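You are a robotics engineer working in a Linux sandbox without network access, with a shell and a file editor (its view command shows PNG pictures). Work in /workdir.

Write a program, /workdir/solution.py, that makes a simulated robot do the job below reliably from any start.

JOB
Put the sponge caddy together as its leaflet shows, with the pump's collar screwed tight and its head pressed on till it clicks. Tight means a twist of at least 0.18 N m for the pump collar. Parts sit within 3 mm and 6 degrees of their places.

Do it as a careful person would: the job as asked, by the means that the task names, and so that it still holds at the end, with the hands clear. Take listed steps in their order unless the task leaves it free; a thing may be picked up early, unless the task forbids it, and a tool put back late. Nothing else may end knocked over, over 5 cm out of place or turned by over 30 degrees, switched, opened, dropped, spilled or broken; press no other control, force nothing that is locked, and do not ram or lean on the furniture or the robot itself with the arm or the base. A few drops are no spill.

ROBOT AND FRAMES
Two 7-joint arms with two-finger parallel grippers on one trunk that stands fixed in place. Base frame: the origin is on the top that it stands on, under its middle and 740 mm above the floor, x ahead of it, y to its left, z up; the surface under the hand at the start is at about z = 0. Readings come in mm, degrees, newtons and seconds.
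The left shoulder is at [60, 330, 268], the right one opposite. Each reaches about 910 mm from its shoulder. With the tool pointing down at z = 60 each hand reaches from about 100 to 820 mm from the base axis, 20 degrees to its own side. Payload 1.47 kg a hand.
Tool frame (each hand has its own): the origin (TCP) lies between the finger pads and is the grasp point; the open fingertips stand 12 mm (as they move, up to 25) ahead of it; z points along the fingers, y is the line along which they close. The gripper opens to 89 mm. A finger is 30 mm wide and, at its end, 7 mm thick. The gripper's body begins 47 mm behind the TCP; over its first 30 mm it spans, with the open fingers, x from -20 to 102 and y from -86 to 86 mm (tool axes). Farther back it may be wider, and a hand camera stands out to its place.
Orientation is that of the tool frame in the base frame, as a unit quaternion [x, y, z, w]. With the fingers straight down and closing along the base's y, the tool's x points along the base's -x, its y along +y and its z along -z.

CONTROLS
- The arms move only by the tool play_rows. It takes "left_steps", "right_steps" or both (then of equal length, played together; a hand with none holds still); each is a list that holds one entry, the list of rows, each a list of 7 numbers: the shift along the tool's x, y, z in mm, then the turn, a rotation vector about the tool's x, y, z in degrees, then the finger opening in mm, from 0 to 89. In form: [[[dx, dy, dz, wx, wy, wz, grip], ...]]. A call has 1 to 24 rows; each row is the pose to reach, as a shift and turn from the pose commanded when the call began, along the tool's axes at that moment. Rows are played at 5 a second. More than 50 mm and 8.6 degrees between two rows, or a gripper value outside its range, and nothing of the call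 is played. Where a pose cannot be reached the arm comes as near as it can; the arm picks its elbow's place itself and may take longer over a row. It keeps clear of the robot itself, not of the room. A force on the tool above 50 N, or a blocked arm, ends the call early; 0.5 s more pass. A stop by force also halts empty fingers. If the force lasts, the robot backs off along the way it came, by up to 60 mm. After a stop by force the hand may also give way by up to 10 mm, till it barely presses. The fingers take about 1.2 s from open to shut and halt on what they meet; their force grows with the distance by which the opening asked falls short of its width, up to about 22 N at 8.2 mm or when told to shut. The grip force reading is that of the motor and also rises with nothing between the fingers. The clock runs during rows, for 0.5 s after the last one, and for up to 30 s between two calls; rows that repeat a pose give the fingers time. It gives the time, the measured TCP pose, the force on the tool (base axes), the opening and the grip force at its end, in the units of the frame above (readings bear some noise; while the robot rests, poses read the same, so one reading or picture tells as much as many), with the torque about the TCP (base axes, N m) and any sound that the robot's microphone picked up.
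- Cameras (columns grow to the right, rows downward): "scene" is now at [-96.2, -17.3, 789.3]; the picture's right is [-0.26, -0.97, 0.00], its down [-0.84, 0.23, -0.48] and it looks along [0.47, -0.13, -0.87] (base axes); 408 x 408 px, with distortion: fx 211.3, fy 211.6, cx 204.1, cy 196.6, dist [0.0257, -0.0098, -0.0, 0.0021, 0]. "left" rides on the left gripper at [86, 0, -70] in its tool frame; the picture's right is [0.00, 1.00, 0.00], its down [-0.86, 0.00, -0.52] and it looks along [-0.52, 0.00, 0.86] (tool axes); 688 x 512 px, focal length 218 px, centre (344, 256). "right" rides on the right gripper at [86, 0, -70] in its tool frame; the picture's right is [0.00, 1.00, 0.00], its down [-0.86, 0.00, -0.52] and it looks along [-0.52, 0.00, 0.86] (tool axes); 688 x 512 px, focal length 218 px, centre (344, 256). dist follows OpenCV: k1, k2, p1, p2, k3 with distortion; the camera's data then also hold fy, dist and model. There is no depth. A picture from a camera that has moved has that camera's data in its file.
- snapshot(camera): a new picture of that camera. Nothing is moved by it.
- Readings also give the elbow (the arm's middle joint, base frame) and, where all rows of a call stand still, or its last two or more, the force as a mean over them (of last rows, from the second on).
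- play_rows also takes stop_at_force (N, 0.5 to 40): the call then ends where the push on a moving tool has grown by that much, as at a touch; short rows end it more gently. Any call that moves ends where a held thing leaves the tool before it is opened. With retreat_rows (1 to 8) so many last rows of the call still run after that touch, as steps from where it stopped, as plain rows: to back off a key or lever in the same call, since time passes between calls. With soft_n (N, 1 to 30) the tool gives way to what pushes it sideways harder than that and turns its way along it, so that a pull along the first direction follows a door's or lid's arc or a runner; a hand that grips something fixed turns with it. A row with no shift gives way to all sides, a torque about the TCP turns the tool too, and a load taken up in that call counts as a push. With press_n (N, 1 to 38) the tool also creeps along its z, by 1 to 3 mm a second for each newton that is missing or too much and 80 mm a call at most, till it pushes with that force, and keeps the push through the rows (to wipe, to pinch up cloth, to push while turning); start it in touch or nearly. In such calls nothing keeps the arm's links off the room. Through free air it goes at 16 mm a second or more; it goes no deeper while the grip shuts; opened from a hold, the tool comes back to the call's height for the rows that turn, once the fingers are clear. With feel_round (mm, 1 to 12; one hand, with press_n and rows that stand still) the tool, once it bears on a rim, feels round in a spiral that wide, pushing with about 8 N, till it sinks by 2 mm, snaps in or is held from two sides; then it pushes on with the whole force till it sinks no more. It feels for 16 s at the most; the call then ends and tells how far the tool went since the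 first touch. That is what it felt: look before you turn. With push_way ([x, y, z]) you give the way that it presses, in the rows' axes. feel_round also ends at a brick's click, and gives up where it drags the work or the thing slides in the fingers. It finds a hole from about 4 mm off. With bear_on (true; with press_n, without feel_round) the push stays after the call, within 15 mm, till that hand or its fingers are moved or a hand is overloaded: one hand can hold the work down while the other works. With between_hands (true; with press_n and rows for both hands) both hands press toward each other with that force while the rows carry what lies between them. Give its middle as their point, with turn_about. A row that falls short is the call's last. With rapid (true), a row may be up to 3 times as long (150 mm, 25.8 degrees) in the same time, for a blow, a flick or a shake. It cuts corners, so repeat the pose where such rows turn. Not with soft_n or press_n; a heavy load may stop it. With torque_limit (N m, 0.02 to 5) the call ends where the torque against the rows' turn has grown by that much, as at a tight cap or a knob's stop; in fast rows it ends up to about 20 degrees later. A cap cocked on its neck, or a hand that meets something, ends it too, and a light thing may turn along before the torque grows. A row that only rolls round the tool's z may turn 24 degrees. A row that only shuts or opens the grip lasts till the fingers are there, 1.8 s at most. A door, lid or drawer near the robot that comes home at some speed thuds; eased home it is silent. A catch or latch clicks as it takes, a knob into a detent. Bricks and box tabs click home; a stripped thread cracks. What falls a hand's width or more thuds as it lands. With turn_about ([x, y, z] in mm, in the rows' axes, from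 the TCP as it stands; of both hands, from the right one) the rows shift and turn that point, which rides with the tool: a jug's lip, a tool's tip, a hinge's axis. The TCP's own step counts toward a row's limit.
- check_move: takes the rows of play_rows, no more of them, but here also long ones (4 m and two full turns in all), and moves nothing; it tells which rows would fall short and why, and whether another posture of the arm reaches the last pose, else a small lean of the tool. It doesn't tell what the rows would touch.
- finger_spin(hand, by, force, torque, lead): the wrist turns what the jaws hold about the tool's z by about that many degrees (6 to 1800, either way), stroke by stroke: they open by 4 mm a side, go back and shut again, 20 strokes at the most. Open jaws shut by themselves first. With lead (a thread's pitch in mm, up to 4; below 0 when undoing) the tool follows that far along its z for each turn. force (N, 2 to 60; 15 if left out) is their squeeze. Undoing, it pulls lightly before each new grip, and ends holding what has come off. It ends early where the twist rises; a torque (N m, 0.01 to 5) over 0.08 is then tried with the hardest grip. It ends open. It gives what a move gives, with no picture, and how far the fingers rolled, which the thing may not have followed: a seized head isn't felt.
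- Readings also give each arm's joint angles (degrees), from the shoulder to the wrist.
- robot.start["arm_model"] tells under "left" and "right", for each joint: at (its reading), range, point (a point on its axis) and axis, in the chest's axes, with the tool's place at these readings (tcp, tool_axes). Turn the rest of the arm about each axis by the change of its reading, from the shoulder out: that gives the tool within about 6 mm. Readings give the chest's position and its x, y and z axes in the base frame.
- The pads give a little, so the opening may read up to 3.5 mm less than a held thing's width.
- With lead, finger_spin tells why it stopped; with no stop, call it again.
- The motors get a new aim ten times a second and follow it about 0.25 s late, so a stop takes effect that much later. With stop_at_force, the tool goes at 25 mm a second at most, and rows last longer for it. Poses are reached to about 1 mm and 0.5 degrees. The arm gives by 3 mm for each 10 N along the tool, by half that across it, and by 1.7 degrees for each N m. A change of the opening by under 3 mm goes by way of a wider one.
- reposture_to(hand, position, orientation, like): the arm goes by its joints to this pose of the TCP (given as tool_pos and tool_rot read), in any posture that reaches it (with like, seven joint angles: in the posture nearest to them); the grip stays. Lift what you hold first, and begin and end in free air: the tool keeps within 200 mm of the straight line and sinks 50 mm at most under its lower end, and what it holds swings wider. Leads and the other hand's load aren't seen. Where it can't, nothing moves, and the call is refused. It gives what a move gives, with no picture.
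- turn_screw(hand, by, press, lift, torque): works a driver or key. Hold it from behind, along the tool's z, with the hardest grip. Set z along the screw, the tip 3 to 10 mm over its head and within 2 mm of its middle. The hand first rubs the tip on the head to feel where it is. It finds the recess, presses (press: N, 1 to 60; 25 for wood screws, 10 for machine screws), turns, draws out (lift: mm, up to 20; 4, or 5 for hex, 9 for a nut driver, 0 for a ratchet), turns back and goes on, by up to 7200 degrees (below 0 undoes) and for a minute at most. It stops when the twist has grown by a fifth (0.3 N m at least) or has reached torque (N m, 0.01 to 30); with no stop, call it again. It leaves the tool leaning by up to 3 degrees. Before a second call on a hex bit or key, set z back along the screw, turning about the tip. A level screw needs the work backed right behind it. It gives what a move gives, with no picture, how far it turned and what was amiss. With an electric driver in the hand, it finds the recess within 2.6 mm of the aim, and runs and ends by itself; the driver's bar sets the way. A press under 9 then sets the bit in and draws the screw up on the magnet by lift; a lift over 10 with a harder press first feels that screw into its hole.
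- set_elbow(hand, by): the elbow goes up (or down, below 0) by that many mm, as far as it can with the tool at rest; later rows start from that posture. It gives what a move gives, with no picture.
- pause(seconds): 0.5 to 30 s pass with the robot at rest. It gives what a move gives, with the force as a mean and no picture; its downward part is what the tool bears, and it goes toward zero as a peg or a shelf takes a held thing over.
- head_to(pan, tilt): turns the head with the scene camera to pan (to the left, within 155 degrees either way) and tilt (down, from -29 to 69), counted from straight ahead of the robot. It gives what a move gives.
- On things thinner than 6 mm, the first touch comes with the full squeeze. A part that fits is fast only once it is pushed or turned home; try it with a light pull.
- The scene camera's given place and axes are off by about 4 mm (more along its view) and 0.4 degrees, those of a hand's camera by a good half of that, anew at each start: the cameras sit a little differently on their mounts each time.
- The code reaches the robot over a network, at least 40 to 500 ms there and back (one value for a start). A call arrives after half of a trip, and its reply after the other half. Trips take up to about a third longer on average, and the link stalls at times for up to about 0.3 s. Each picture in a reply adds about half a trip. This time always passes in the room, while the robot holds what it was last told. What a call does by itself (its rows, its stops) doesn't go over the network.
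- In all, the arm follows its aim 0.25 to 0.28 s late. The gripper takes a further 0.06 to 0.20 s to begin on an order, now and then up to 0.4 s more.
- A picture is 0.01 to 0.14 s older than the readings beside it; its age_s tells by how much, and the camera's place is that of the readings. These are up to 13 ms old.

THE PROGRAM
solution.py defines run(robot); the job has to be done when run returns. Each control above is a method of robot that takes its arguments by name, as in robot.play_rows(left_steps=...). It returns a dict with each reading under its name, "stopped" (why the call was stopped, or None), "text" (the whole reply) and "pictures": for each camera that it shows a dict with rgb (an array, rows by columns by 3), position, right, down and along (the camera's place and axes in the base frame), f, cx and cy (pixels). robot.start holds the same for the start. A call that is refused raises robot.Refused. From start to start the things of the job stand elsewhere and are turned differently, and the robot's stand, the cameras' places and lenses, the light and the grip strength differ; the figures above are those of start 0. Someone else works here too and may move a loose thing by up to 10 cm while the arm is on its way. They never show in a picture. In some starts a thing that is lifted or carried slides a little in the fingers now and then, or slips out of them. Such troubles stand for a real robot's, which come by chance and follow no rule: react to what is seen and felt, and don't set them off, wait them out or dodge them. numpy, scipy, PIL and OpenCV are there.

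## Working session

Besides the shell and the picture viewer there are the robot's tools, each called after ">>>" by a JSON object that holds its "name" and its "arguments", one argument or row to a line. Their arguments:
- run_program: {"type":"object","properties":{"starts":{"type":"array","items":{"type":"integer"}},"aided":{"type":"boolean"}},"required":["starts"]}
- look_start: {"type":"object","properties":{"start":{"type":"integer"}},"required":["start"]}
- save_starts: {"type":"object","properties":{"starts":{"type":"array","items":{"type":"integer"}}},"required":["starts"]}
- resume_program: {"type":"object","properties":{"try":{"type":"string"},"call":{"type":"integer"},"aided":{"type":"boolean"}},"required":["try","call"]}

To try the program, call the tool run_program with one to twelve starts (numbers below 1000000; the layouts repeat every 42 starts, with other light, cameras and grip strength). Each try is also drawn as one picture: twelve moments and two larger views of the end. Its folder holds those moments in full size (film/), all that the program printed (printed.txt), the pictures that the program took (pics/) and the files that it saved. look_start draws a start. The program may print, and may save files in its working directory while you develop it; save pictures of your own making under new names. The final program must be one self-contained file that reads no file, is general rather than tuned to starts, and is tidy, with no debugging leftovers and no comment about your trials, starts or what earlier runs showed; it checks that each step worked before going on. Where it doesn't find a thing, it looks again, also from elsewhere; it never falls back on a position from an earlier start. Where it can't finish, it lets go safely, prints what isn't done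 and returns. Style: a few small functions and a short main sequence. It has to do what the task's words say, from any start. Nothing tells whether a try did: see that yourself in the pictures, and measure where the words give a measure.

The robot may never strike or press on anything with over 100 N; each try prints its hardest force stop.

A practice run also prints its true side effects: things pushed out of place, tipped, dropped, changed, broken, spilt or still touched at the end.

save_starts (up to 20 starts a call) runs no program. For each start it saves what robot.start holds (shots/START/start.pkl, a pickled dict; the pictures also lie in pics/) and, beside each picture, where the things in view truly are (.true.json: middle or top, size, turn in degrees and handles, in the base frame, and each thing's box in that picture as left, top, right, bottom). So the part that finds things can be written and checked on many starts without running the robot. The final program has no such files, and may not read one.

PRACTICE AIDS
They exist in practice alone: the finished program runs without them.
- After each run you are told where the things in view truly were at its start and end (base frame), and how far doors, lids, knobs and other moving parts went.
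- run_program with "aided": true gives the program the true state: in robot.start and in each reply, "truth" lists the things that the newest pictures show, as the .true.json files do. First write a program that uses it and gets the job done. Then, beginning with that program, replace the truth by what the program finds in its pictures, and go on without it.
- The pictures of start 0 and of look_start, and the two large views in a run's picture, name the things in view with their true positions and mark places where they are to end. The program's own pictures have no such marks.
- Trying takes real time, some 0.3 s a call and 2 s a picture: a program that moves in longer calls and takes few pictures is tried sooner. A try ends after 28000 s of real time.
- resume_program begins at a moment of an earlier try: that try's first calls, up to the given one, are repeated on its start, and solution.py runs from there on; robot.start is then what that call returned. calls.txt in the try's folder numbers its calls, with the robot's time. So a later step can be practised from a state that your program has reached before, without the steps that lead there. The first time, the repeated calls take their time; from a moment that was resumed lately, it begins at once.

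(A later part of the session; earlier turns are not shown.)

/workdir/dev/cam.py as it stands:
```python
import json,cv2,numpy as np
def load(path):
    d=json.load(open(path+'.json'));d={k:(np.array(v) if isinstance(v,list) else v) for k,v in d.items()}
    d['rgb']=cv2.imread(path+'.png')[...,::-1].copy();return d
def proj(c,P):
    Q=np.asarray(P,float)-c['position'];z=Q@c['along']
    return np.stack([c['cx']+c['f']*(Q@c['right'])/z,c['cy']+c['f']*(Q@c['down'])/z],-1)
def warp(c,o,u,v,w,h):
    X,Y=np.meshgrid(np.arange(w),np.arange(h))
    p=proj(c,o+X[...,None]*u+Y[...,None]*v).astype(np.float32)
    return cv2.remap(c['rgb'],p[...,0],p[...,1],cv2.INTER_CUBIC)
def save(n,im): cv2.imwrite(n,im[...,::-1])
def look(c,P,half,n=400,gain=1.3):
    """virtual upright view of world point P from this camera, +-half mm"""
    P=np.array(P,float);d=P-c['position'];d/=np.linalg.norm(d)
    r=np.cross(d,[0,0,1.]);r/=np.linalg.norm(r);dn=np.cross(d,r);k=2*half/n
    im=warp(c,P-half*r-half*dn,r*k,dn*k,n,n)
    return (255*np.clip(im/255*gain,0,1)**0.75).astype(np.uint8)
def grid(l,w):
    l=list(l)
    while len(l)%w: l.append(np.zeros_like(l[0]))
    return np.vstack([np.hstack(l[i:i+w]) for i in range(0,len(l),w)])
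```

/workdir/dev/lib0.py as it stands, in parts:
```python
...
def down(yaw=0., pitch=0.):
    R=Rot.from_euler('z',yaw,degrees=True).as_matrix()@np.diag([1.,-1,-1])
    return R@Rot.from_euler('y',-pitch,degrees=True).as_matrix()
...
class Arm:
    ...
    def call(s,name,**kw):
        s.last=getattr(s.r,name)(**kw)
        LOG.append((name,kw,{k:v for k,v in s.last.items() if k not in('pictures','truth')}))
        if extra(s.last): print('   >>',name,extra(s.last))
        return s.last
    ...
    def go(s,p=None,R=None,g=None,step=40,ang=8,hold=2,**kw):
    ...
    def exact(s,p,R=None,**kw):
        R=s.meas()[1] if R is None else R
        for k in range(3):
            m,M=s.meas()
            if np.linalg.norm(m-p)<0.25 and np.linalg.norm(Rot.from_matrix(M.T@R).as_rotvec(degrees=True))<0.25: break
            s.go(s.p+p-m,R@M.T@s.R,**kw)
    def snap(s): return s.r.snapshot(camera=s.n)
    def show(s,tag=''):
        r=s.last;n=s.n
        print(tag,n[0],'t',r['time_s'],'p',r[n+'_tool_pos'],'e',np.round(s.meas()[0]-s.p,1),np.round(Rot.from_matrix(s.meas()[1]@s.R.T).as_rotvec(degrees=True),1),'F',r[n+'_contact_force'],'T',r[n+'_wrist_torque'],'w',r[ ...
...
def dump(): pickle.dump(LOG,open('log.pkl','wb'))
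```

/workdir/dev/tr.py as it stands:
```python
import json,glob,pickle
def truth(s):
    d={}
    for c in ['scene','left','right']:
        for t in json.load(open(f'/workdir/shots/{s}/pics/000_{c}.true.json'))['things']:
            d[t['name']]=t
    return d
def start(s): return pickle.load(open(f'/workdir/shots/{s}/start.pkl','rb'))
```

View /workdir/dev/a.png

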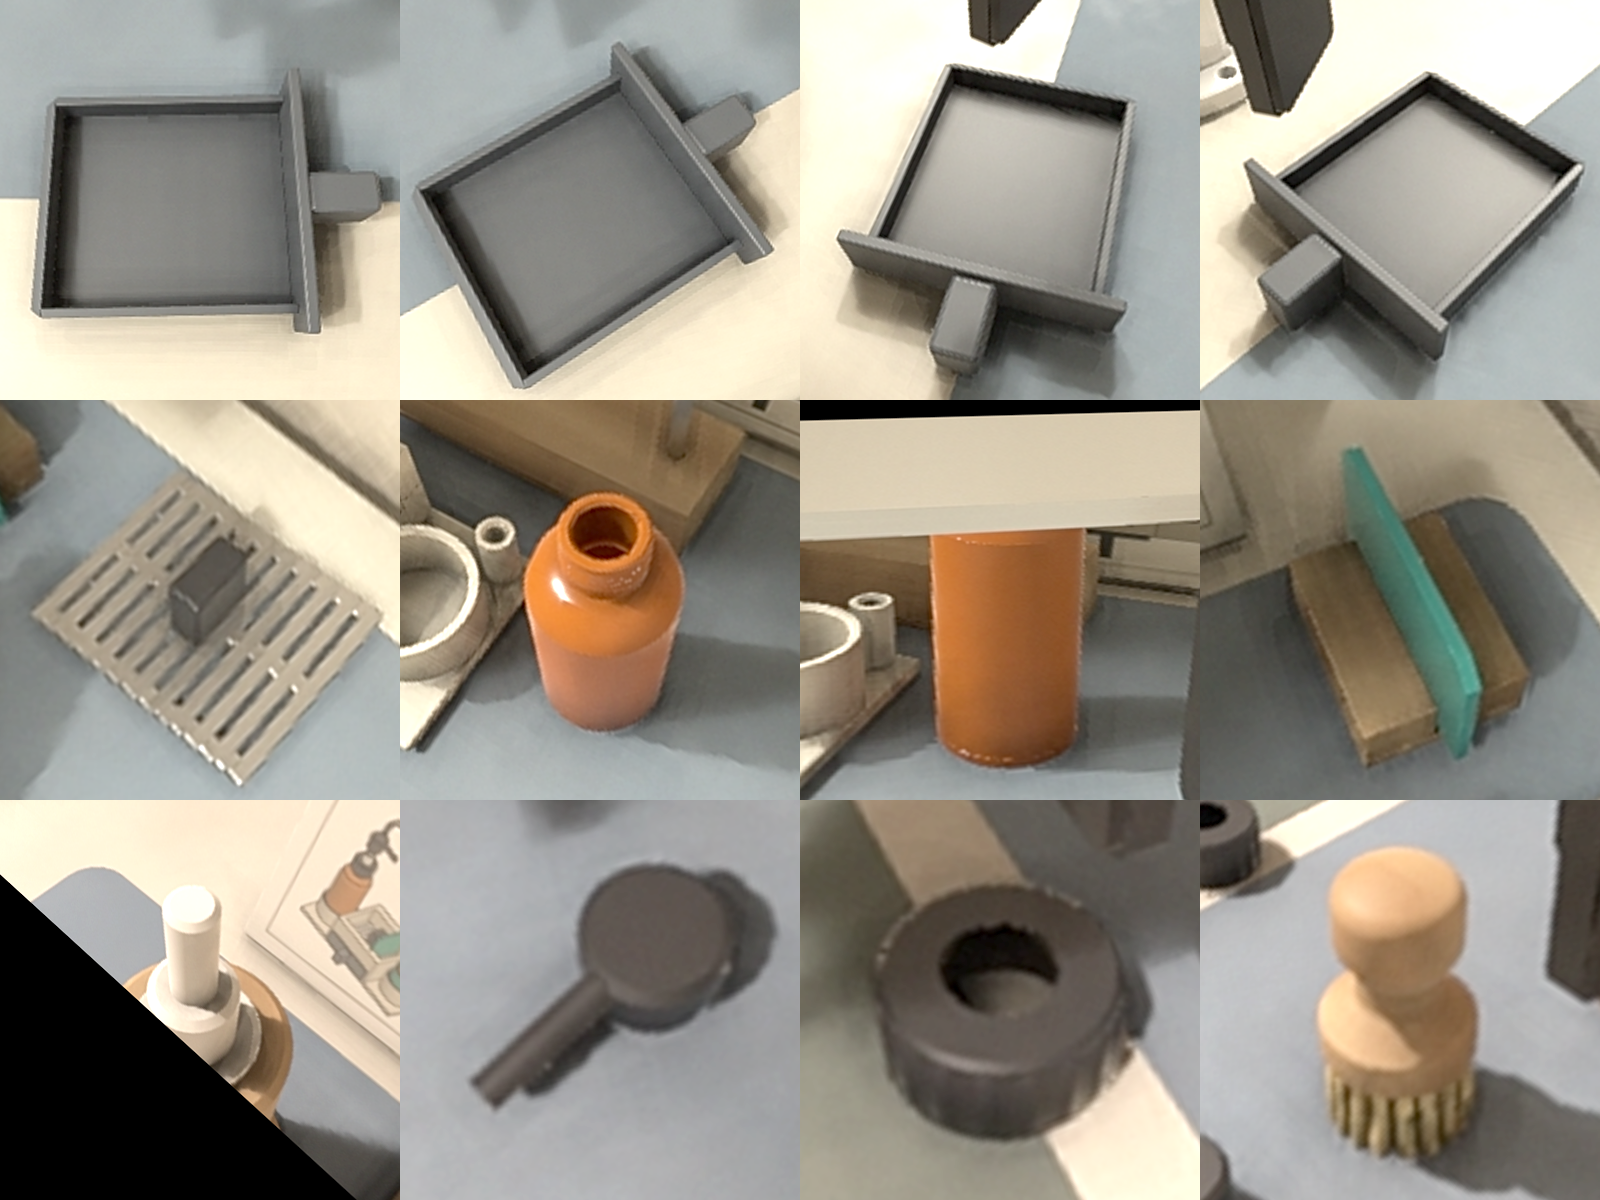

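```bash
cd /workdir/dev; cat > kin_t.py <<'E'
from tr import *
import numpy as np,pickle
from scipy.spatial.transform import Rotation as Rot
np.set_printoptions(precision=2,suppress=True,linewidth=150)
def fk(m,q):
    R=np.eye(3);t=np.zeros(3);P=[];A=[]
    for p,a,d in zip(np.array(m['point']),np.array(m['axis']),np.radians(np.array(q)-m['at'])):
        P.append(R@p+t);A.append(R@a)
        r=Rot.from_rotvec(a/np.linalg.norm(a)*d).as_matrix();t=t+R@(p-r@p);R=R@r
    return np.array(P)+[0,0,268],np.array(A),R@m['tcp']+t+[0,0,268],R@np.array(m['tool_axes']).T
for s in (27,0):
  for h in('left','right'):
    m=start(s)['arm_model'][h];P,A,p,R=fk(m,np.zeros(7));print(s,h,P.round(1).tolist(),A.round(2).tolist(),p,R.round(2).tolist())
L=pickle.load(open('../runs/006_start27/log.pkl','rb'))
for h in('left','right'):
    m=start(27)['arm_model'][h];prev=None;pq=None
    for n,kw,r in L:
        if h+'_steps' not in kw: continue
        q=np.array(r[h+'_joint angles']);P,A,p,R=fk(m,q)
        M=Rot.from_quat(r[h+'_tool_rot']).as_matrix()
        if pq is not None and np.abs(q-pq).max()>3:
            # min-norm tracking
            x=pq.copy();_,_,p0,R0=fk(m,x);w=Rot.from_matrix(R@R0.T).as_rotvec()
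            for k in np.linspace(0,1,60):
                for it in range(2):
                    P1,A1,p1,R1=fk(m,x);J=np.vstack([np.cross(A1,p1-P1).T/1000,A1.T])
                    e=np.r_[(p0+(p-p0)*k-p1)/1000,Rot.from_matrix(Rot.from_rotvec(w*k).as_matrix()@R0@R1.T).as_rotvec()]
                    x+=np.degrees(np.linalg.pinv(J)@e)
            print(h[0],q.round(0),'pred-diff',(x-q).round(0),(p-r[h+'_tool_pos']).round(1),(P[3]-r[h+'_elbow']).round(0))
        pq=q
E
python3 kin_t.py | cut -c1-330; python3 -c "
from tr import *
for s in range(0,42,2): 
    st=start(s);print(s,st['left_joint angles'],st['right_joint angles'],st['right_tool_rot'])"
```

```text
27 left [[60.0, 330.0, 268.0], [60.0, 330.0, 268.0], [60.0, 330.0, 561.0], [112.5, 330.0, 561.0], [35.0, 330.0, 903.5], [35.0, 330.0, 903.5], [-41.0, 330.0, 1000.5]] [[0.0, 0.0, -1.0], [-0.0, 1.0, 0.0], [-0.0, -0.0, -1.0], [-0.0, 1.0, 0.0], [-0.0, 0.0, -1.0], [0.0, 1.0, 0.0], [-0.0, -0.0, -1.0]] [ -40.97  330.01 1150.35] [[-1.0,
27 right [[60.0, -330.0, 268.0], [60.0, -330.0, 268.0], [60.0, -330.0, 561.0], [112.6, -330.0, 561.1], [35.1, -329.9, 903.6], [35.1, -329.9, 903.6], [-40.8, -330.0, 1000.6]] [[0.0, 0.0, 1.0], [-0.0, 1.0, 0.0], [0.0, -0.0, 1.0], [-0.0, 1.0, -0.0], [0.0, 0.0, 1.0], [0.0, 1.0, -0.0], [0.0, 0.0, 1.0]] [ -40.83 -329.95 1150.36] [[-1.
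0 left [[60.0, 330.0, 268.0], [60.0, 330.0, 268.0], [60.0, 330.0, 561.0], [112.4, 329.9, 561.1], [35.0, 330.0, 903.6], [35.0, 330.0, 903.6], [-40.9, 330.0, 1000.6]] [[0.0, 0.0, -1.0], [0.0, 1.0, 0.0], [0.0, -0.0, -1.0], [0.0, 1.0, -0.0], [0.0, -0.0, -1.0], [0.0, 1.0, -0.0], [0.0, -0.0, -1.0]] [ -40.92  329.99 1150.44] [[-1.0, -0
0 right [[60.0, -330.0, 268.0], [60.0, -330.0, 268.0], [60.0, -330.1, 561.0], [112.6, -330.0, 561.1], [35.1, -330.0, 903.6], [35.1, -330.0, 903.6], [-40.9, -330.0, 1000.5]] [[0.0, 0.0, 1.0], [0.0, 1.0, 0.0], [-0.0, -0.0, 1.0], [0.0, 1.0, -0.0], [-0.0, 0.0, 1.0], [-0.0, 1.0, -0.0], [-0.0, 0.0, 1.0]] [ -40.95 -330.   1150.31] [[-1
l [  39.   12.   21.  108.   -5.   61. -118.] pred-diff [ 0. -0. -0.  0.  0. -0. -0.] [-0.5 -0.1 -0.5] [2. 1. 0.]
l [  36.   20.   19.   99.   -7.   63. -123.] pred-diff [ 0. -0. -0.  0.  0. -0. -0.] [0.3 0.2 0.3] [-3.  3. -1.]
l [  35.    9.   21.  124.   -4.   48. -122.] pred-diff [ 0. -0. -0.  0.  0. -0. -0.] [-0.2 -0.5  0.2] [1. 0. 3.]
l [  42.   24.   22.  103.  -11.   54. -111.] pred-diff [ 1. -0. -1.  0.  0. -0. -0.] [ 0.1  0.2 -0. ] [ 1.  1. -1.]
l [ 57.  18.  11. 126. -48.  36. -73.] pred-diff [ 0. -0. -0.  0.  0. -0. -0.] [ 0.2 -0.3 -0.1] [ 0. -0.  0.]
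l [  36.   29.   24.   90.  -13.   64. -162.] pred-diff [-2.  0.  2. -0. -1.  0.  1.] [ 0.2  0.  -0.2] [ 2.  0. -1.]
l [   8.   88.  111.   85.  -90.  111. -176.] pred-diff [ 22. -58. -79.   5.  73. -46. -27.] [ 0.1 -0.6  0.3] [-2.  0. -0.]
l [  -1.   90.  112.   95.  -88.  112. -174.] pred-diff [ 0.  0.  0. -0. -0.  0.  0.] [ 0.3 -0.1  0.5] [-1. -2. -1.]
l [ -10.   93.  114.  106.  -86.  114. -173.] pred-diff [-0. -0. -0.  0.  0. -0. -0.] [-0.1  0.  -0.2] [-2.  2. -1.]
l [ -10.   91.  114.  106.  -84.  113. -126.] pred-diff [ 0.  0.  0. -0. -0.  0.  0.] [0.6 0.1 0.2] [2. 3. 0.]
l [ -1.  87. 110.  96. -85. 110. -37.] pred-diff [-0. -0. -0.  0.  0. -0. -0.] [ 0.1  0.3 -0.3] [1. 1. 1.]
l [ -2.  86. 110.  97. -83. 109.  -1.] pred-diff [ 0.  0.  0. -0. -0.  0.  0.] [ 0.4 -0.2  0.6] [-3. -0. -0.]
l [  0.  86. 113.  95. -84. 113. -81.] pred-diff [-0. -0. -0.  0.  0. -0. -0.] [-0.   0.3  0. ] [0. 1. 2.]
l [-39.  92. 146. 124. -53. 135. -78.] pred-diff [ 0.  0.  0. -0. -0.  0.  0.] [0.1 0.2 0.3] [-1.  3.  1.]
r [-20. -54.  31. 178.  31.  55. 161.] pred-diff [-11.  -6.  14.  -1.  13.   7. -10.] [-0.3 -0.  -0. ] [ 0. -0.  1.]
r [-20. -54.  32. 178.  31.  55. 175.] pred-diff [-2. -1.  3. -0.  3.  1. -2.] [-0.6  0.  -0.5] [-0. -1.  0.]
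r [-15. -52.  25. 179.  25.  53. 135.] pred-diff [ 2.  1. -3.  0. -3. -1.  2.] [0.2 0.2 0.3] [ 1. -1.  0.]
r [ -9. -50.  15. 179.  15.  51.  96.] pred-diff [ 0.  0. -0.  0. -0. -0.  0.] [-0.3 -0.1 -0.3] [-2. -0.  2.]
r [ -3. -54.   4. 181.   4.  53.  57.] pred-diff [ 0.  0. -0.  0. -0. -0.  0.] [0.1 0.2 0. ] [ 1. -1.  0.]
r [-12. -43.  18. 158.  13.  64. 101.] pred-diff [ 0.  0. -0.  0. -0. -0.  0.] [-0.2  0.1 -0. ] [-1. -1. -1.]
r [-36. -22.  34. 142.  15.  58. 168.] pred-diff [ 0.  0. -0.  0. -0. -0.  0.] [0.  0.1 0.3] [-2.  2. -3.]
r [-43.  -2.  33. 133.   2.  49. 168.] pred-diff [-0. -0.  0. -0.  0.  0. -0.] [-0.3  0.1 -0. ] [-1.  1.  1.]
r [-104.  -51.   82.  129.   54.   72.  175.] pred-diff [ 59.  49. -47.   4. -52. -23.  38.] [0.3 0.3 0.4] [ 2.  2. -0.]
r [-128. -116.   54.  126.   94.  133.  176.] pred-diff [ 24.  62.  26.   3. -38. -58.  13.] [-0.5  0.1  0.2] [-1. -4.  1.]
0 [25.4, 9.8, 16.3, 86.3, -2.8, 84.3, -138.2] [-56.6, -53.2, 31.4, 143.2, 24.8, 85.9, 141.6] [-0.001, 1.0, 0.0, 0.001]
2 [47.1, 7.6, 3.9, 86.2, -0.5, 86.2, -129.0] [-67.5, -36.8, -3.1, 137.8, -1.9, 79.0, 110.4] [0.0, 1.0, 0.0, 0.0]
4 [43.5, 4.4, 5.8, 94.1, -0.4, 81.5, -130.7] [-60.8, -28.8, 30.5, 114.3, 14.2, 90.9, 146.8] [0.0, 1.0, 0.0, 0.0]
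6 [24.9, 8.1, 15.1, 86.1, -2.1, 86.1, -139.9] [-52.6, -34.1, 24.3, 126.8, 13.5, 85.0, 146.7] [0.0, 1.0, 0.0, 0.001]
8 [37.7, -14.6, -1.0, 107.3, -0.3, 87.4, -143.3] [19.3, -27.9, -4.8, 125.8, -2.3, 82.1, -164.6] [0.0, 1.0, 0.0, 0.0]
10 [45.0, 5.7, 5.1, 101.3, -0.5, 73.1, -129.8] [-66.4, -36.7, -3.8, 135.2, -2.3, 81.4, 110.9] [0.0, 1.0, 0.0, 0.0]
12 [37.7, -6.5, 4.2, 113.3, 0.5, 73.2, -138.2] [-50.4, -50.8, 26.9, 128.1, 20.8, 98.8, 150.7] [-0.001, 1.0, 0.0, 0.0]
14 [35.6, 12.5, 7.4, 92.3, -1.6, 75.3, -136.8] [-57.4, -28.4, 40.8, 129.5, 18.9, 73.6, 154.2] [0.0, 1.0, 0.0, 0.0]
16 [44.5, -14.9, 4.0, 107.3, 1.0, 87.6, -131.7] [34.6, -31.9, -18.2, 133.8, -9.7, 77.0, -158.8] [0.0, 1.0, 0.0, 0.0]
18 [24.1, 4.9, 12.8, 107.5, -1.2, 67.7, -142.7] [-49.0, -37.7, 29.4, 133.0, 17.7, 81.4, 152.3] [-0.001, 1.0, 0.0, 0.0]
20 [25.1, 10.3, 17.1, 93.8, -3.1, 76.3, -137.3] [-61.0, -60.1, 22.8, 135.1, 20.1, 102.2, 135.3] [0.0, 1.0, 0.0, 0.0]
22 [34.3, 10.9, 7.4, 94.4, -1.5, 74.8, -138.0] [-45.2, -31.9, 26.2, 130.2, 13.7, 79.3, 154.9] [0.0, 1.0, 0.0, 0.0]
24 [44.7, 5.5, 5.4, 97.6, -0.5, 77.0, -129.8] [-81.3, -36.3, -5.2, 130.9, -3.1, 85.3, 94.7] [0.0, 1.0, 0.0, 0.0]
26 [36.2, -11.0, 2.9, 111.2, 0.6, 79.7, -141.1] [27.8, -20.9, -7.5, 123.9, -2.7, 76.9, -158.5] [0.0, 1.0, 0.0, 0.0]
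28 [48.2, 7.6, 3.2, 94.3, -0.4, 78.1, -128.5] [-85.3, -36.8, -2.7, 139.6, -1.6, 77.3, 92.9] [0.0, 1.0, 0.0, 0.0]
30 [32.5, -6.8, 8.9, 113.3, 1.1, 73.4, -138.9] [-60.7, -26.1, 44.1, 117.3, 18.0, 82.4, 157.9] [0.0, 1.0, 0.0, 0.0]
32 [30.3, 9.9, 11.1, 96.1, -2.0, 74.2, -138.3] [-45.9, -33.1, 26.5, 130.5, 14.3, 80.1, 154.2] [0.0, 1.0, 0.0, 0.0]
34 [31.2, 11.0, 11.1, 87.5, -2.1, 81.7, -137.6] [-52.2, -34.6, 24.4, 122.7, 13.7, 89.5, 148.2] [0.0, 1.0, 0.0, 0.001]
36 [32.6, -8.9, 7.6, 112.6, 1.2, 76.2, -140.2] [-62.6, -26.7, 31.8, 115.6, 13.7, 87.6, 145.8] [0.0, 1.0, 0.0, 0.0]
38 [44.3, 6.0, 6.0, 101.0, -0.6, 73.1, -129.5] [-52.6, -31.3, 23.4, 127.9, 12.1, 81.4, 145.8] [0.0, 1.0, 0.0, 0.001]
40 [40.4, 8.5, 12.1, 86.7, -1.8, 84.9, -127.5] [-69.7, 44.2, 104.1, 91.0, -43.2, 99.0, -148.7] [0.001, 1.0, 0.0, 0.0]
```

```bash
cd /workdir/dev
cat > kin0.py <<'E'
def turn(axis, angle):
    """Rotation matrices about one unit axis, for an array of angles in radians."""
    k = np.cross(np.eye(3), axis)
    a = np.asarray(angle, float)[..., None, None]
    return np.eye(3) + np.sin(a) * k + (1 - np.cos(a)) * (k @ k)
class Chain:
    def __init__(s, start, hand):
        m = start['arm_model'][hand]; c=np.array(start['chest position'])
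        s.P=np.array(m['point'])+c; s.A=np.array(m['axis']); s.A/=np.linalg.norm(s.A,axis=1)[:,None]
        s.at=np.array(m['at']); s.tcp=np.array(m['tcp'])+c; s.Rt=Rot.from_matrix(np.array(m['tool_axes']).T).as_matrix(); s.sg=np.sign(s.A[0,2])
    def fk(s,q):
        R=np.eye(3);t=np.zeros(3);P=[];A=[]
        for p,a,d in zip(s.P,s.A,np.radians(q-s.at)):
            P.append(R@p+t);A.append(R@a);r=turn(a,d);t=t+R@(p-r@p);R=R@r
        return np.array(P),np.array(A),R@s.tcp+t,R@s.Rt
    def ik(s,p,R):
        d=p-150*R[:,2]-s.P[0];az=np.degrees(np.arctan2(d[1],d[0]))
        yaw=np.degrees(np.arctan2(R[0,1],-R[1,1])) if 0 else np.degrees(np.arctan2(R[0,1],-R[1,1]))
        q=np.array([az*s.sg,0,0,120,0,60,((az-yaw)*s.sg+180)%360-180.])
        for it in range(60):
            P,A,p1,R1=s.fk(q);J=np.vstack([np.cross(A,p1-P).T/500,A.T]);J[:,2]=0
            e=np.r_[(p-p1)/500,Rot.from_matrix(R@R1.T).as_rotvec()]
            dq=np.degrees(np.linalg.pinv(J,1e-3)@e);q+=dq*min(1,15/max(1e-9,abs(dq).max()))
        q[6]=(q[6]+180)%360-180
        return q,np.linalg.norm(e)
def repo(a,p,R):
    p=np.array(p,float);q,e=Chain(a.r.start if 'arm_model' in a.r.start else a.st,a.n).ik(p,R);t=a.last['time_s']
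    q0=np.array(a.last[a.n+'_joint angles'])
    a.call('reposture_to',hand=a.n,position=p.tolist(),orientation=Rot.from_matrix(R).as_quat().tolist(),like=q.tolist());a.p,a.R=p,R
    print('repo',a.n,'dq',np.round(q-q0),'got',np.round(a.last[a.n+'_joint angles']-q,1),round(e,3),'dt',round(a.last['time_s']-t,1))
E
cat > p1.py <<'E'
def run(robot):
    L=Arm(robot,'left');Rr=Arm(robot,'right')
    repo(L,(380,60,330),down(90));L.show()
    repo(Rr,(380,-200,380),down(-90,20));Rr.show()
    repo(Rr,(380,-150,330),down(-90,55));Rr.show()
    Rr.snap();robot.snapshot(camera='scene')
    for name,xy,z,yaw,dz in [('unit',(441,66),128,90,0),('collar',(287,114),17,90,0),('head',(164,6),16,32,0),('brush',(173,89),65,0,0),('pot',(195,-72),35,-20,0)]:
        if name=='head': xy=np.array(xy)-13.5*np.array([np.cos(np.radians(32)),np.sin(np.radians(32))])
        R=down(yaw)
        repo(L,(*xy,z+120),R)
        L.go(g=75,hold=1)
        L.snap()
        L.go((*xy,z+25));L.exact(np.array((*xy,z+25.)),R);L.go(L.p-[0,0,25],step=10);L.show(name)
        L.go(g=0,hold=0);L.show('grip');p0=L.p.copy();L.snap()
        L.go(L.p+[0,0,150],step=25);L.show('lift')
        repo(L,(380,-20,320 if name in('unit','brush','pot') else 290),down(90 if name!='head' else 20));L.show()
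        L.snap();Rr.snap()
        if name in('unit','head'):
            L.go(L.p+[0,-40,-20]);Rr.snap()
            L.go(L.p+[0,40,80]);Rr.snap()
        repo(L,p0+[0,0,150],R);L.exact(p0+[0,0,150],R)
        L.go(p0+[0,0,15],step=20);L.go(p0+[0,0,-3],step=5,stop_at_force=4,hold=0);L.show('down')
        L.go(g=75,hold=0);L.go(L.p+[0,0,120])
    dump()
E
cat lib0.py kin0.py p1.py > ../solution.py
```

```text
(no output)
```

>>> {"name": "run_program", "arguments": {
  "starts": [27]
}}

```text
start 27: the program ran to its end; ended at 168 s after 121 calls; force stops 1, the hardest at 50 N; side effects: none; picture: runs/007_start27/film.png
truly, at the start (base frame, mm): caddy base middle [401.0, -114.0, 27.0], turned -90.0 degrees; drip pan middle [213.0, -324.0, 11.0], turned 2.0 degrees; drain grid middle [419.0, -415.0, 16.0], turned 5.0 degrees; sponge divider middle [526.0, -391.0, 30.0], turned -93.0 degrees; soap flask middle [422.0, -278.0, 56.0], turned 170.0 degrees; pump unit middle [441.0, 66.0, 76.0], turned -89.0 degrees; brush pot middle [195.0, -72.0, 24.0], turned 51.0 degrees; knob brush middle [173.0, 89.0, 40.0], turned 13.0 degrees; rail bow middle [525.0, -159.0, 75.0], turned -91.0 degrees; pump collar middle [287.0, 114.0, 10.0], turned 179.0 degrees; pump head middle [164.0, 6.0, 11.0], turned 32.0 degrees; turned pump stand middle [441.0, 66.0, 50.0], turned -89.0 degrees; leaflet middle [683.0, -154.0, 133.0], turned -91.0 degrees; long drilled block middle [526.0, -159.0, 17.0], turned -91.0 degrees; slotted block middle [526.0, -391.0, 11.0], turned -93.0 degrees
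truly, at the end (base frame, mm): caddy base middle [401.0, -114.0, 27.0], turned -90.0 degrees; drip pan middle [213.0, -324.0, 11.0], turned 2.0 degrees; drain grid middle [419.0, -415.0, 16.0], turned 5.0 degrees; sponge divider middle [526.0, -391.0, 30.0], turned -93.0 degrees; soap flask middle [422.0, -278.0, 56.0], turned 170.0 degrees; pump unit middle [441.0, 65.0, 76.0], turned -89.0 degrees; brush pot middle [196.0, -72.0, 24.0], turned 51.0 degrees; knob brush middle [251.0, -42.0, 20.0], turned 17.0 degrees; rail bow middle [525.0, -159.0, 75.0], turned -91.0 degrees; pump collar middle [288.0, 115.0, 10.0], turned 180.0 degrees; pump head middle [165.0, 5.0, 11.0], turned 33.0 degrees; turned pump stand middle [441.0, 66.0, 50.0], turned -89.0 degrees; long drilled block middle [526.0, -159.0, 17.0], turned -91.0 degrees; scrap tray middle [305.0, 250.0, 11.0], turned 0.0 degrees; leaflet middle [683.0, -154.0, 133.0], turned -91.0 degrees; slotted block middle [526.0, -391.0, 11.0], turned -93.0 degrees
9.   0. -29.  39.] got [-1.6 -0.2  1.6  0.1  0.6 -0.  -0.6] 0.0 dt 2.1
   >> play_rows stopped in row 4 (left hand): the force on the tool changed by as much as was asked; the commanded pose now lies on the row's line, as far along as the tool got
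down l t 103.0 p [152.5, -3.2, 25.2] e [0. 0. 0.] [0. 0. 0.] F [-1.0, -0.2, 0.4] T [0.03, 0.01, 0.0] w 26.5 27.9
repo left dq [ -4. -23.  -5.   9.  -2.  14. -40.] got [-2.1 -0.3  1.5  0.1  1.5  0.2 -1.7] 0.0 dt 1.7
brush l t 116.3 p [173.1, 89.1, 65.6] e [0.  0.2 0.8] [0. 0. 0.] F [0.0, -0.2, -0.9] T [0.01, 0.0, -0.04] w 74.3 0.1
grip l t 117.9 p [173.1, 89.0, 65.7] e [0.  0.1 0.9] [ 0.  -0.1  0. ] F [-0.2, -0.2, 0.1] T [0.0, -0.01, 0.0] w 31.1 28.3
lift l t 120.4 p [173.5, 89.2, 215.5] e [0.4 0.3 0.7] [0. 0. 0.] F [0.4, 0.4, -0.1] T [-0.02, 0.04, 0.01] w 31.1 27.4
repo left dq [-14.  41.  -3. -51.  -2.  10.  75.] got [-1.6  0.   1.3 -0.1  0.2  0.1 -0.3] 0.0 dt 2.3
 l t 122.7 p [380.5, -19.4, 320.4] e [0.5 0.6 0.4] [-0.1  0.2  0. ] F [-0.1, -0.1, -1.4] T [-0.02, -0.02, -0.02] w 31.1 27.6
   >> reposture_to heard: thud | stopped (left hand): the held thing left the tool; the commanded pose is now the measured one
repo left dq [ 19. -41.  -1.  51.  -0. -11. -72.] got [ 0.9 -0.  -0.8  0.  -0.6  0.2  0.2] 0.0 dt 3.0
down l t 133.4 p [173.3, 89.7, 62.1] e [0. 0. 0.] [0. 0. 0.] F [-0.7, -0.6, 0.1] T [0.02, -0.01, 0.01] w 0.3 20.4
repo left dq [  7.  37.  -0. -26.  -0. -11. -13.] got [-3.2  0.2  3.1 -0.3  0.4  0.3 -0.2] 0.0 dt 1.6
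pot l t 146.9 p [194.3, -72.3, 34.6] e [-0.1 -0.6  0.5] [-0.  -0.1 -0.2] F [0.3, -0.7, -0.4] T [-0.02, -0.01, -0.01] w 75.0 0.1
grip l t 148.9 p [194.3, -72.3, 34.8] e [-0.1 -0.6  0.7] [-0.  -0.1 -0.2] F [-0.1, -0.5, 0.1] T [0.02, 0.01, -0.01] w 51.9 26.9
lift l t 151.4 p [194.7, -72.2, 185.3] e [ 0.3 -0.5  1.2] [-0.  -0.1 -0.2] F [-0.2, -0.2, 0.2] T [-0.02, 0.0, -0.02] w 51.9 26.9
repo left dq [-18.   5.  -6. -28.  -1.  23.  87.] got [ 1.4 -0.1 -1.4  0.  -0.1  0.1 -0.1] 0.0 dt 2.5
 l t 153.9 p [379.7, -19.5, 320.2] e [-0.3  0.5  0.2] [ 0.2 -0.  -0.1] F [-0.3, -0.1, 0.1] T [0.03, -0.01, -0.01] w 51.9 26.9
repo left dq [ 23.  -5.   1.  28.   0. -23. -86.] got [-2.7 -0.2  2.7  0.1  0.2 -0.1 -0.3] 0.0 dt 3.0
   >> play_rows stopped in row 4 (left hand): the force on the tool changed by as much as was asked; the commanded pose now lies on the row's line, as far along as the tool got
down l t 164.7 p [195.0, -70.8, 34.7] e [0. 0. 0.] [0. 0. 0.] F [-0.1, 0.5, 1.4] T [-0.02, 0.01, -0.01] w 51.9 27.2
```

```bash
cd /workdir/dev; head -52 ../runs/007_start27/printed.txt | cut -c1-150 | grep -v '^lift' | sed 's/; the commanded.*//'; ls ../runs/007_start27/pics/*.json | xargs -n1 basename | sed 's/.json//'| tr '\n' ' '
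```

```text
repo left dq [  9. -22. -10.  29.   2.  -7. 269.] got [-3.2 -0.2  2.7  0.2  0.7 -0.2 -0.6] 0.0 dt 6.1
 l t 6.1 p [380.5, 60.5, 329.9] e [ 0.5  0.5 -0.1] [-0.2 -0.1  0.1] F [-0.7, 0.5, -0.3] T [-0.04, 0.01, 0.0] w 88.8 0.1
repo right dq [ 60.  10. -24.  -4.   5.  -7. -50.] got [-0.3  0.1  0.3 -0.1  0.1  0.  -0.3] 0.0 dt 8.2
 r t 8.2 p [380.3, -199.7, 380.1] e [0.3 0.3 0.1] [ 0.  -0.   0.2] F [-0.9, -0.2, 1.2] T [0.02, 0.02, -0.01] w 89.0 0.0
repo right dq [-10.   0.  -0.  19.  37.  -5. -26.] got [ 0.4  0.1 -0.3 -0.1 -0.1 -0.2  0.1] 0.0 dt 1.6
 r t 9.8 p [380.4, -150.1, 329.7] e [ 0.4 -0.1 -0.3] [-0.1  0.  -0.1] F [-0.1, -0.5, 0.4] T [0.01, -0.02, 0.01] w 89.0 0.1
repo left dq [ -2.  10.  -3.   3.  -1. -13.  -5.] got [-0.6  0.1  0.5 -0.1  0.1  0.1 -0.1] 0.0 dt 5.2
unit l t 20.0 p [440.3, 65.3, 127.8] e [-0.1 -0.2 -0.2] [ 0.1 -0.2 -0.1] F [-0.2, -0.1, 0.5] T [-0.03, 0.05, -0.01] w 75.0 0.0
grip l t 22.1 p [440.9, 64.9, 128.6] e [ 0.5 -0.6  0.6] [ 0.1 -0.2 -0.1] F [1.2, -0.8, 1.6] T [-0.03, -0.05, 0.01] w 16.2 28.1
repo left dq [14.  2. -2. -9.  0.  7. 13.] got [-8.9 -0.1  8.8  0.  -0.   0.  -0.2] 0.0 dt 1.9
 l t 26.4 p [380.3, -19.1, 319.8] e [ 0.3  0.9 -0.2] [ 0.2 -0.   0. ] F [-0.3, 0.4, 0.2] T [0.02, 0.01, -0.02] w 16.2 27.3
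repo left dq [ -3.  -3.  -9.  20.   0. -17. -13.] got [-3.3 -0.   3.4 -0.1 -0.   0.   0.1] 0.0 dt 1.5
   >> play_rows stopped in row 4 (left hand): the force on the tool changed by as much as was asked
down l t 37.8 p [440.4, 65.0, 128.4] e [0. 0. 0.] [0. 0. 0.] F [0.9, -0.1, 0.6] T [0.01, 0.0, 0.0] w 16.2 28.1
repo left dq [ 13. -21.  -4.  40.  -0. -18.   9.] got [-2.4 -0.1  2.4  0.2  1.4 -0.  -1.1] 0.0 dt 1.7
collar l t 51.2 p [287.4, 113.8, 17.4] e [ 0.2 -0.4 -0.3] [0.2 0.2 0. ] F [0.0, 0.2, -0.1] T [-0.03, 0.03, 0.04] w 75.1 0.0
grip l t 53.7 p [288.2, 112.2, 24.9] e [ 1.  -2.   7.2] [-0.2  0.2 -0.3] F [-5.5, 0.0, 19.0] T [0.09, 0.16, -0.01] w 34.6 26.6
repo left dq [  7.  26.  -3. -45.  -1.  19.   5.] got [-3.6  0.1  3.6 -0.1 -0.1  0.1  0. ] 0.0 dt 1.8
 l t 57.9 p [379.8, -20.5, 289.5] e [-0.2 -0.5 -0.5] [ 0.2 -0.  -0.2] F [-1.1, -0.3, -0.4] T [0.0, -0.02, -0.01] w 34.6 26.8
repo left dq [ -0. -26.  -4.  45.   0. -19.  -4.] got [-2.2 -0.1  2.2  0.1  1.1 -0.1 -1. ] 0.0 dt 2.2
   >> play_rows stopped in row 4 (left hand): the force on the tool passed its limit at 50 N (the readings are from after the stop)
down l t 67.6 p [287.3, 114.1, 25.1] e [0. 0. 0.] [0. 0. 0.] F [-0.8, 0.2, 0.6] T [-0.02, 0.01, -0.01] w 34.6 26.1
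repo left dq [ 36.   8.  -5.  -5.  -3.  -3. -25.] got [-0.6  0.2  0.6 -0.1  0.4 -0.  -0.4] 0.0 dt 1.7
head l t 81.1 p [152.2, -1.1, 17.0] e [ 0.2 -0.6  1.6] [-0.   0.1  0.1] F [0.2, 1.7, 6.4] T [0.04, -0.02, -0.03] w 75.3 2.3
grip l t 83.8 p [152.4, -3.4, 25.1] e [0. 0. 0.] [0. 0. 0.] F [-2.9, 6.2, 25.8] T [0.29, 0.12, 0.02] w 26.5 27.8
repo left dq [-26.  19.  -1. -40.  -0.  21. -39.] got [ 2.7 -0.3 -2.7  0.4 -0.  -0.3  0.3] 0.0 dt 2.5
 l t 88.7 p [379.0, -20.2, 290.3] e [-1.  -0.2  0.3] [-0.1 -0.1  0.1] F [-0.3, -0.2, 0.1] T [0.01, 0.01, 0.03] w 26.5 28.4
repo left dq [ 25. -19.   2.  49.   0. -29.  39.] got [-1.6 -0.2  1.6  0.1  0.6 -0.  -0.6] 0.0 dt 2.1
   >> play_rows stopped in row 4 (left hand): the force on the tool changed by as much as was asked
down l t 103.0 p [152.5, -3.2, 25.2] e [0. 0. 0.] [0. 0. 0.] F [-1.0, -0.2, 0.4] T [0.03, 0.01, 0.0] w 26.5 27.9
repo left dq [ -4. -23.  -5.   9.  -2.  14. -40.] got [-2.1 -0.3  1.5  0.1  1.5  0.2 -1.7] 0.0 dt 1.7
brush l t 116.3 p [173.1, 89.1, 65.6] e [0.  0.2 0.8] [0. 0. 0.] F [0.0, -0.2, -0.9] T [0.01, 0.0, -0.04] w 74.3 0.1
grip l t 117.9 p [173.1, 89.0, 65.7] e [0.  0.1 0.9] [ 0.  -0.1  0. ] F [-0.2, -0.2, 0.1] T [0.0, -0.01, 0.0] w 31.1 28.3
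repo left dq [-14.  41.  -3. -51.  -2.  10.  75.] got [-1.6  0.   1.3 -0.1  0.2  0.1 -0.3] 0.0 dt 2.3
 l t 122.7 p [380.5, -19.4, 320.4] e [0.5 0.6 0.4] [-0.1  0.2  0. ] F [-0.1, -0.1, -1.4] T [-0.02, -0.02, -0.02] w 31.1 27.6
   >> reposture_to heard: thud | stopped (left hand): the held thing left the tool
repo left dq [ 19. -41.  -1.  51.  -0. -11. -72.] got [ 0.9 -0.  -0.8  0.  -0.6  0.2  0.2] 0.0 dt 3.0
down l t 133.4 p [173.3, 89.7, 62.1] e [0. 0. 0.] [0. 0. 0.] F [-0.7, -0.6, 0.1] T [0.02, -0.01, 0.01] w 0.3 20.4
repo left dq [  7.  37.  -0. -26.  -0. -11. -13.] got [-3.2  0.2  3.1 -0.3  0.4  0.3 -0.2] 0.0 dt 1.6
pot l t 146.9 p [194.3, -72.3, 34.6] e [-0.1 -0.6  0.5] [-0.  -0.1 -0.2] F [0.3, -0.7, -0.4] T [-0.02, -0.01, -0.01] w 75.0 0.1
grip l t 148.9 p [194.3, -72.3, 34.8] e [-0.1 -0.6  0.7] [-0.  -0.1 -0.2] F [-0.1, -0.5, 0.1] T [0.02, 0.01, -0.01] w 51.9 26.9
repo left dq [-18.   5.  -6. -28.  -1.  23.  87.] got [ 1.4 -0.1 -1.4  0.  -0.1  0.1 -0.1] 0.0 dt 2.5
 l t 153.9 p [379.7, -19.5, 320.2] e [-0.3  0.5  0.2] [ 0.2 -0.  -0.1] F [-0.3, -0.1, 0.1] T [0.03, -0.01, -0.01] w 51.9 26.9
repo left dq [ 23.  -5.   1.  28.   0. -23. -86.] got [-2.7 -0.2  2.7  0.1  0.2 -0.1 -0.3] 0.0 dt 3.0
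   >> play_rows stopped in row 4 (left hand): the force on the tool changed by as much as was asked
down l t 164.7 p [195.0, -70.8, 34.7] e [0. 0. 0.] [0. 0. 0.] F [-0.1, 0.5, 1.4] T [-0.02, 0.01, -0.01] w 51.9 27.2
000_left 000_right 000_scene 005_right 006_scene 009_left 018_left 021_left 022_right 025_right 027_right 038_left 047_left 051_left 052_right 065_left 074_left 078_left 079_right 082_right 084_right 098_left 106_left 110_left 111_right 124_left 132_left 136_left 137_right 
```

```bash
cd /workdir/dev
python3 -c "
from cam import *
L=lambda n:load('../runs/007_start27/pics/'+n)
def side(n,x,y,z,half=45,k=0.2):
    c=L(n);N=int(2*half/k)
    im=warp(c,np.array([x-half,y,z+half]),np.array([k,0,0]),np.array([0,0,-k]),N,N)
    im=(255*np.clip(im/255*1.2,0,1)**0.6).astype(np.uint8)
    for i in range(0,N,50):
        im[i,:12]=(255,0,0);im[:12,i]=(255,0,0)
    return im
l=[side('025_right',380,-59,275),side('027_right',380,-19,300),side('052_right',380,-20,285),side('082_right',380,-60,265),side('111_right',380,-19.4,295),side('137_right',380,-19.5,310)]
l+=[cv2.resize(L('022_right')['rgb'][::-1,::-1][:,88:600],(450,450)),cv2.resize(L('006_scene')['rgb'][:300,108:408],(450,450),interpolation=cv2.INTER_CUBIC)]
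save('a.png',grid(l,4))"
```

```text
(no output)
```

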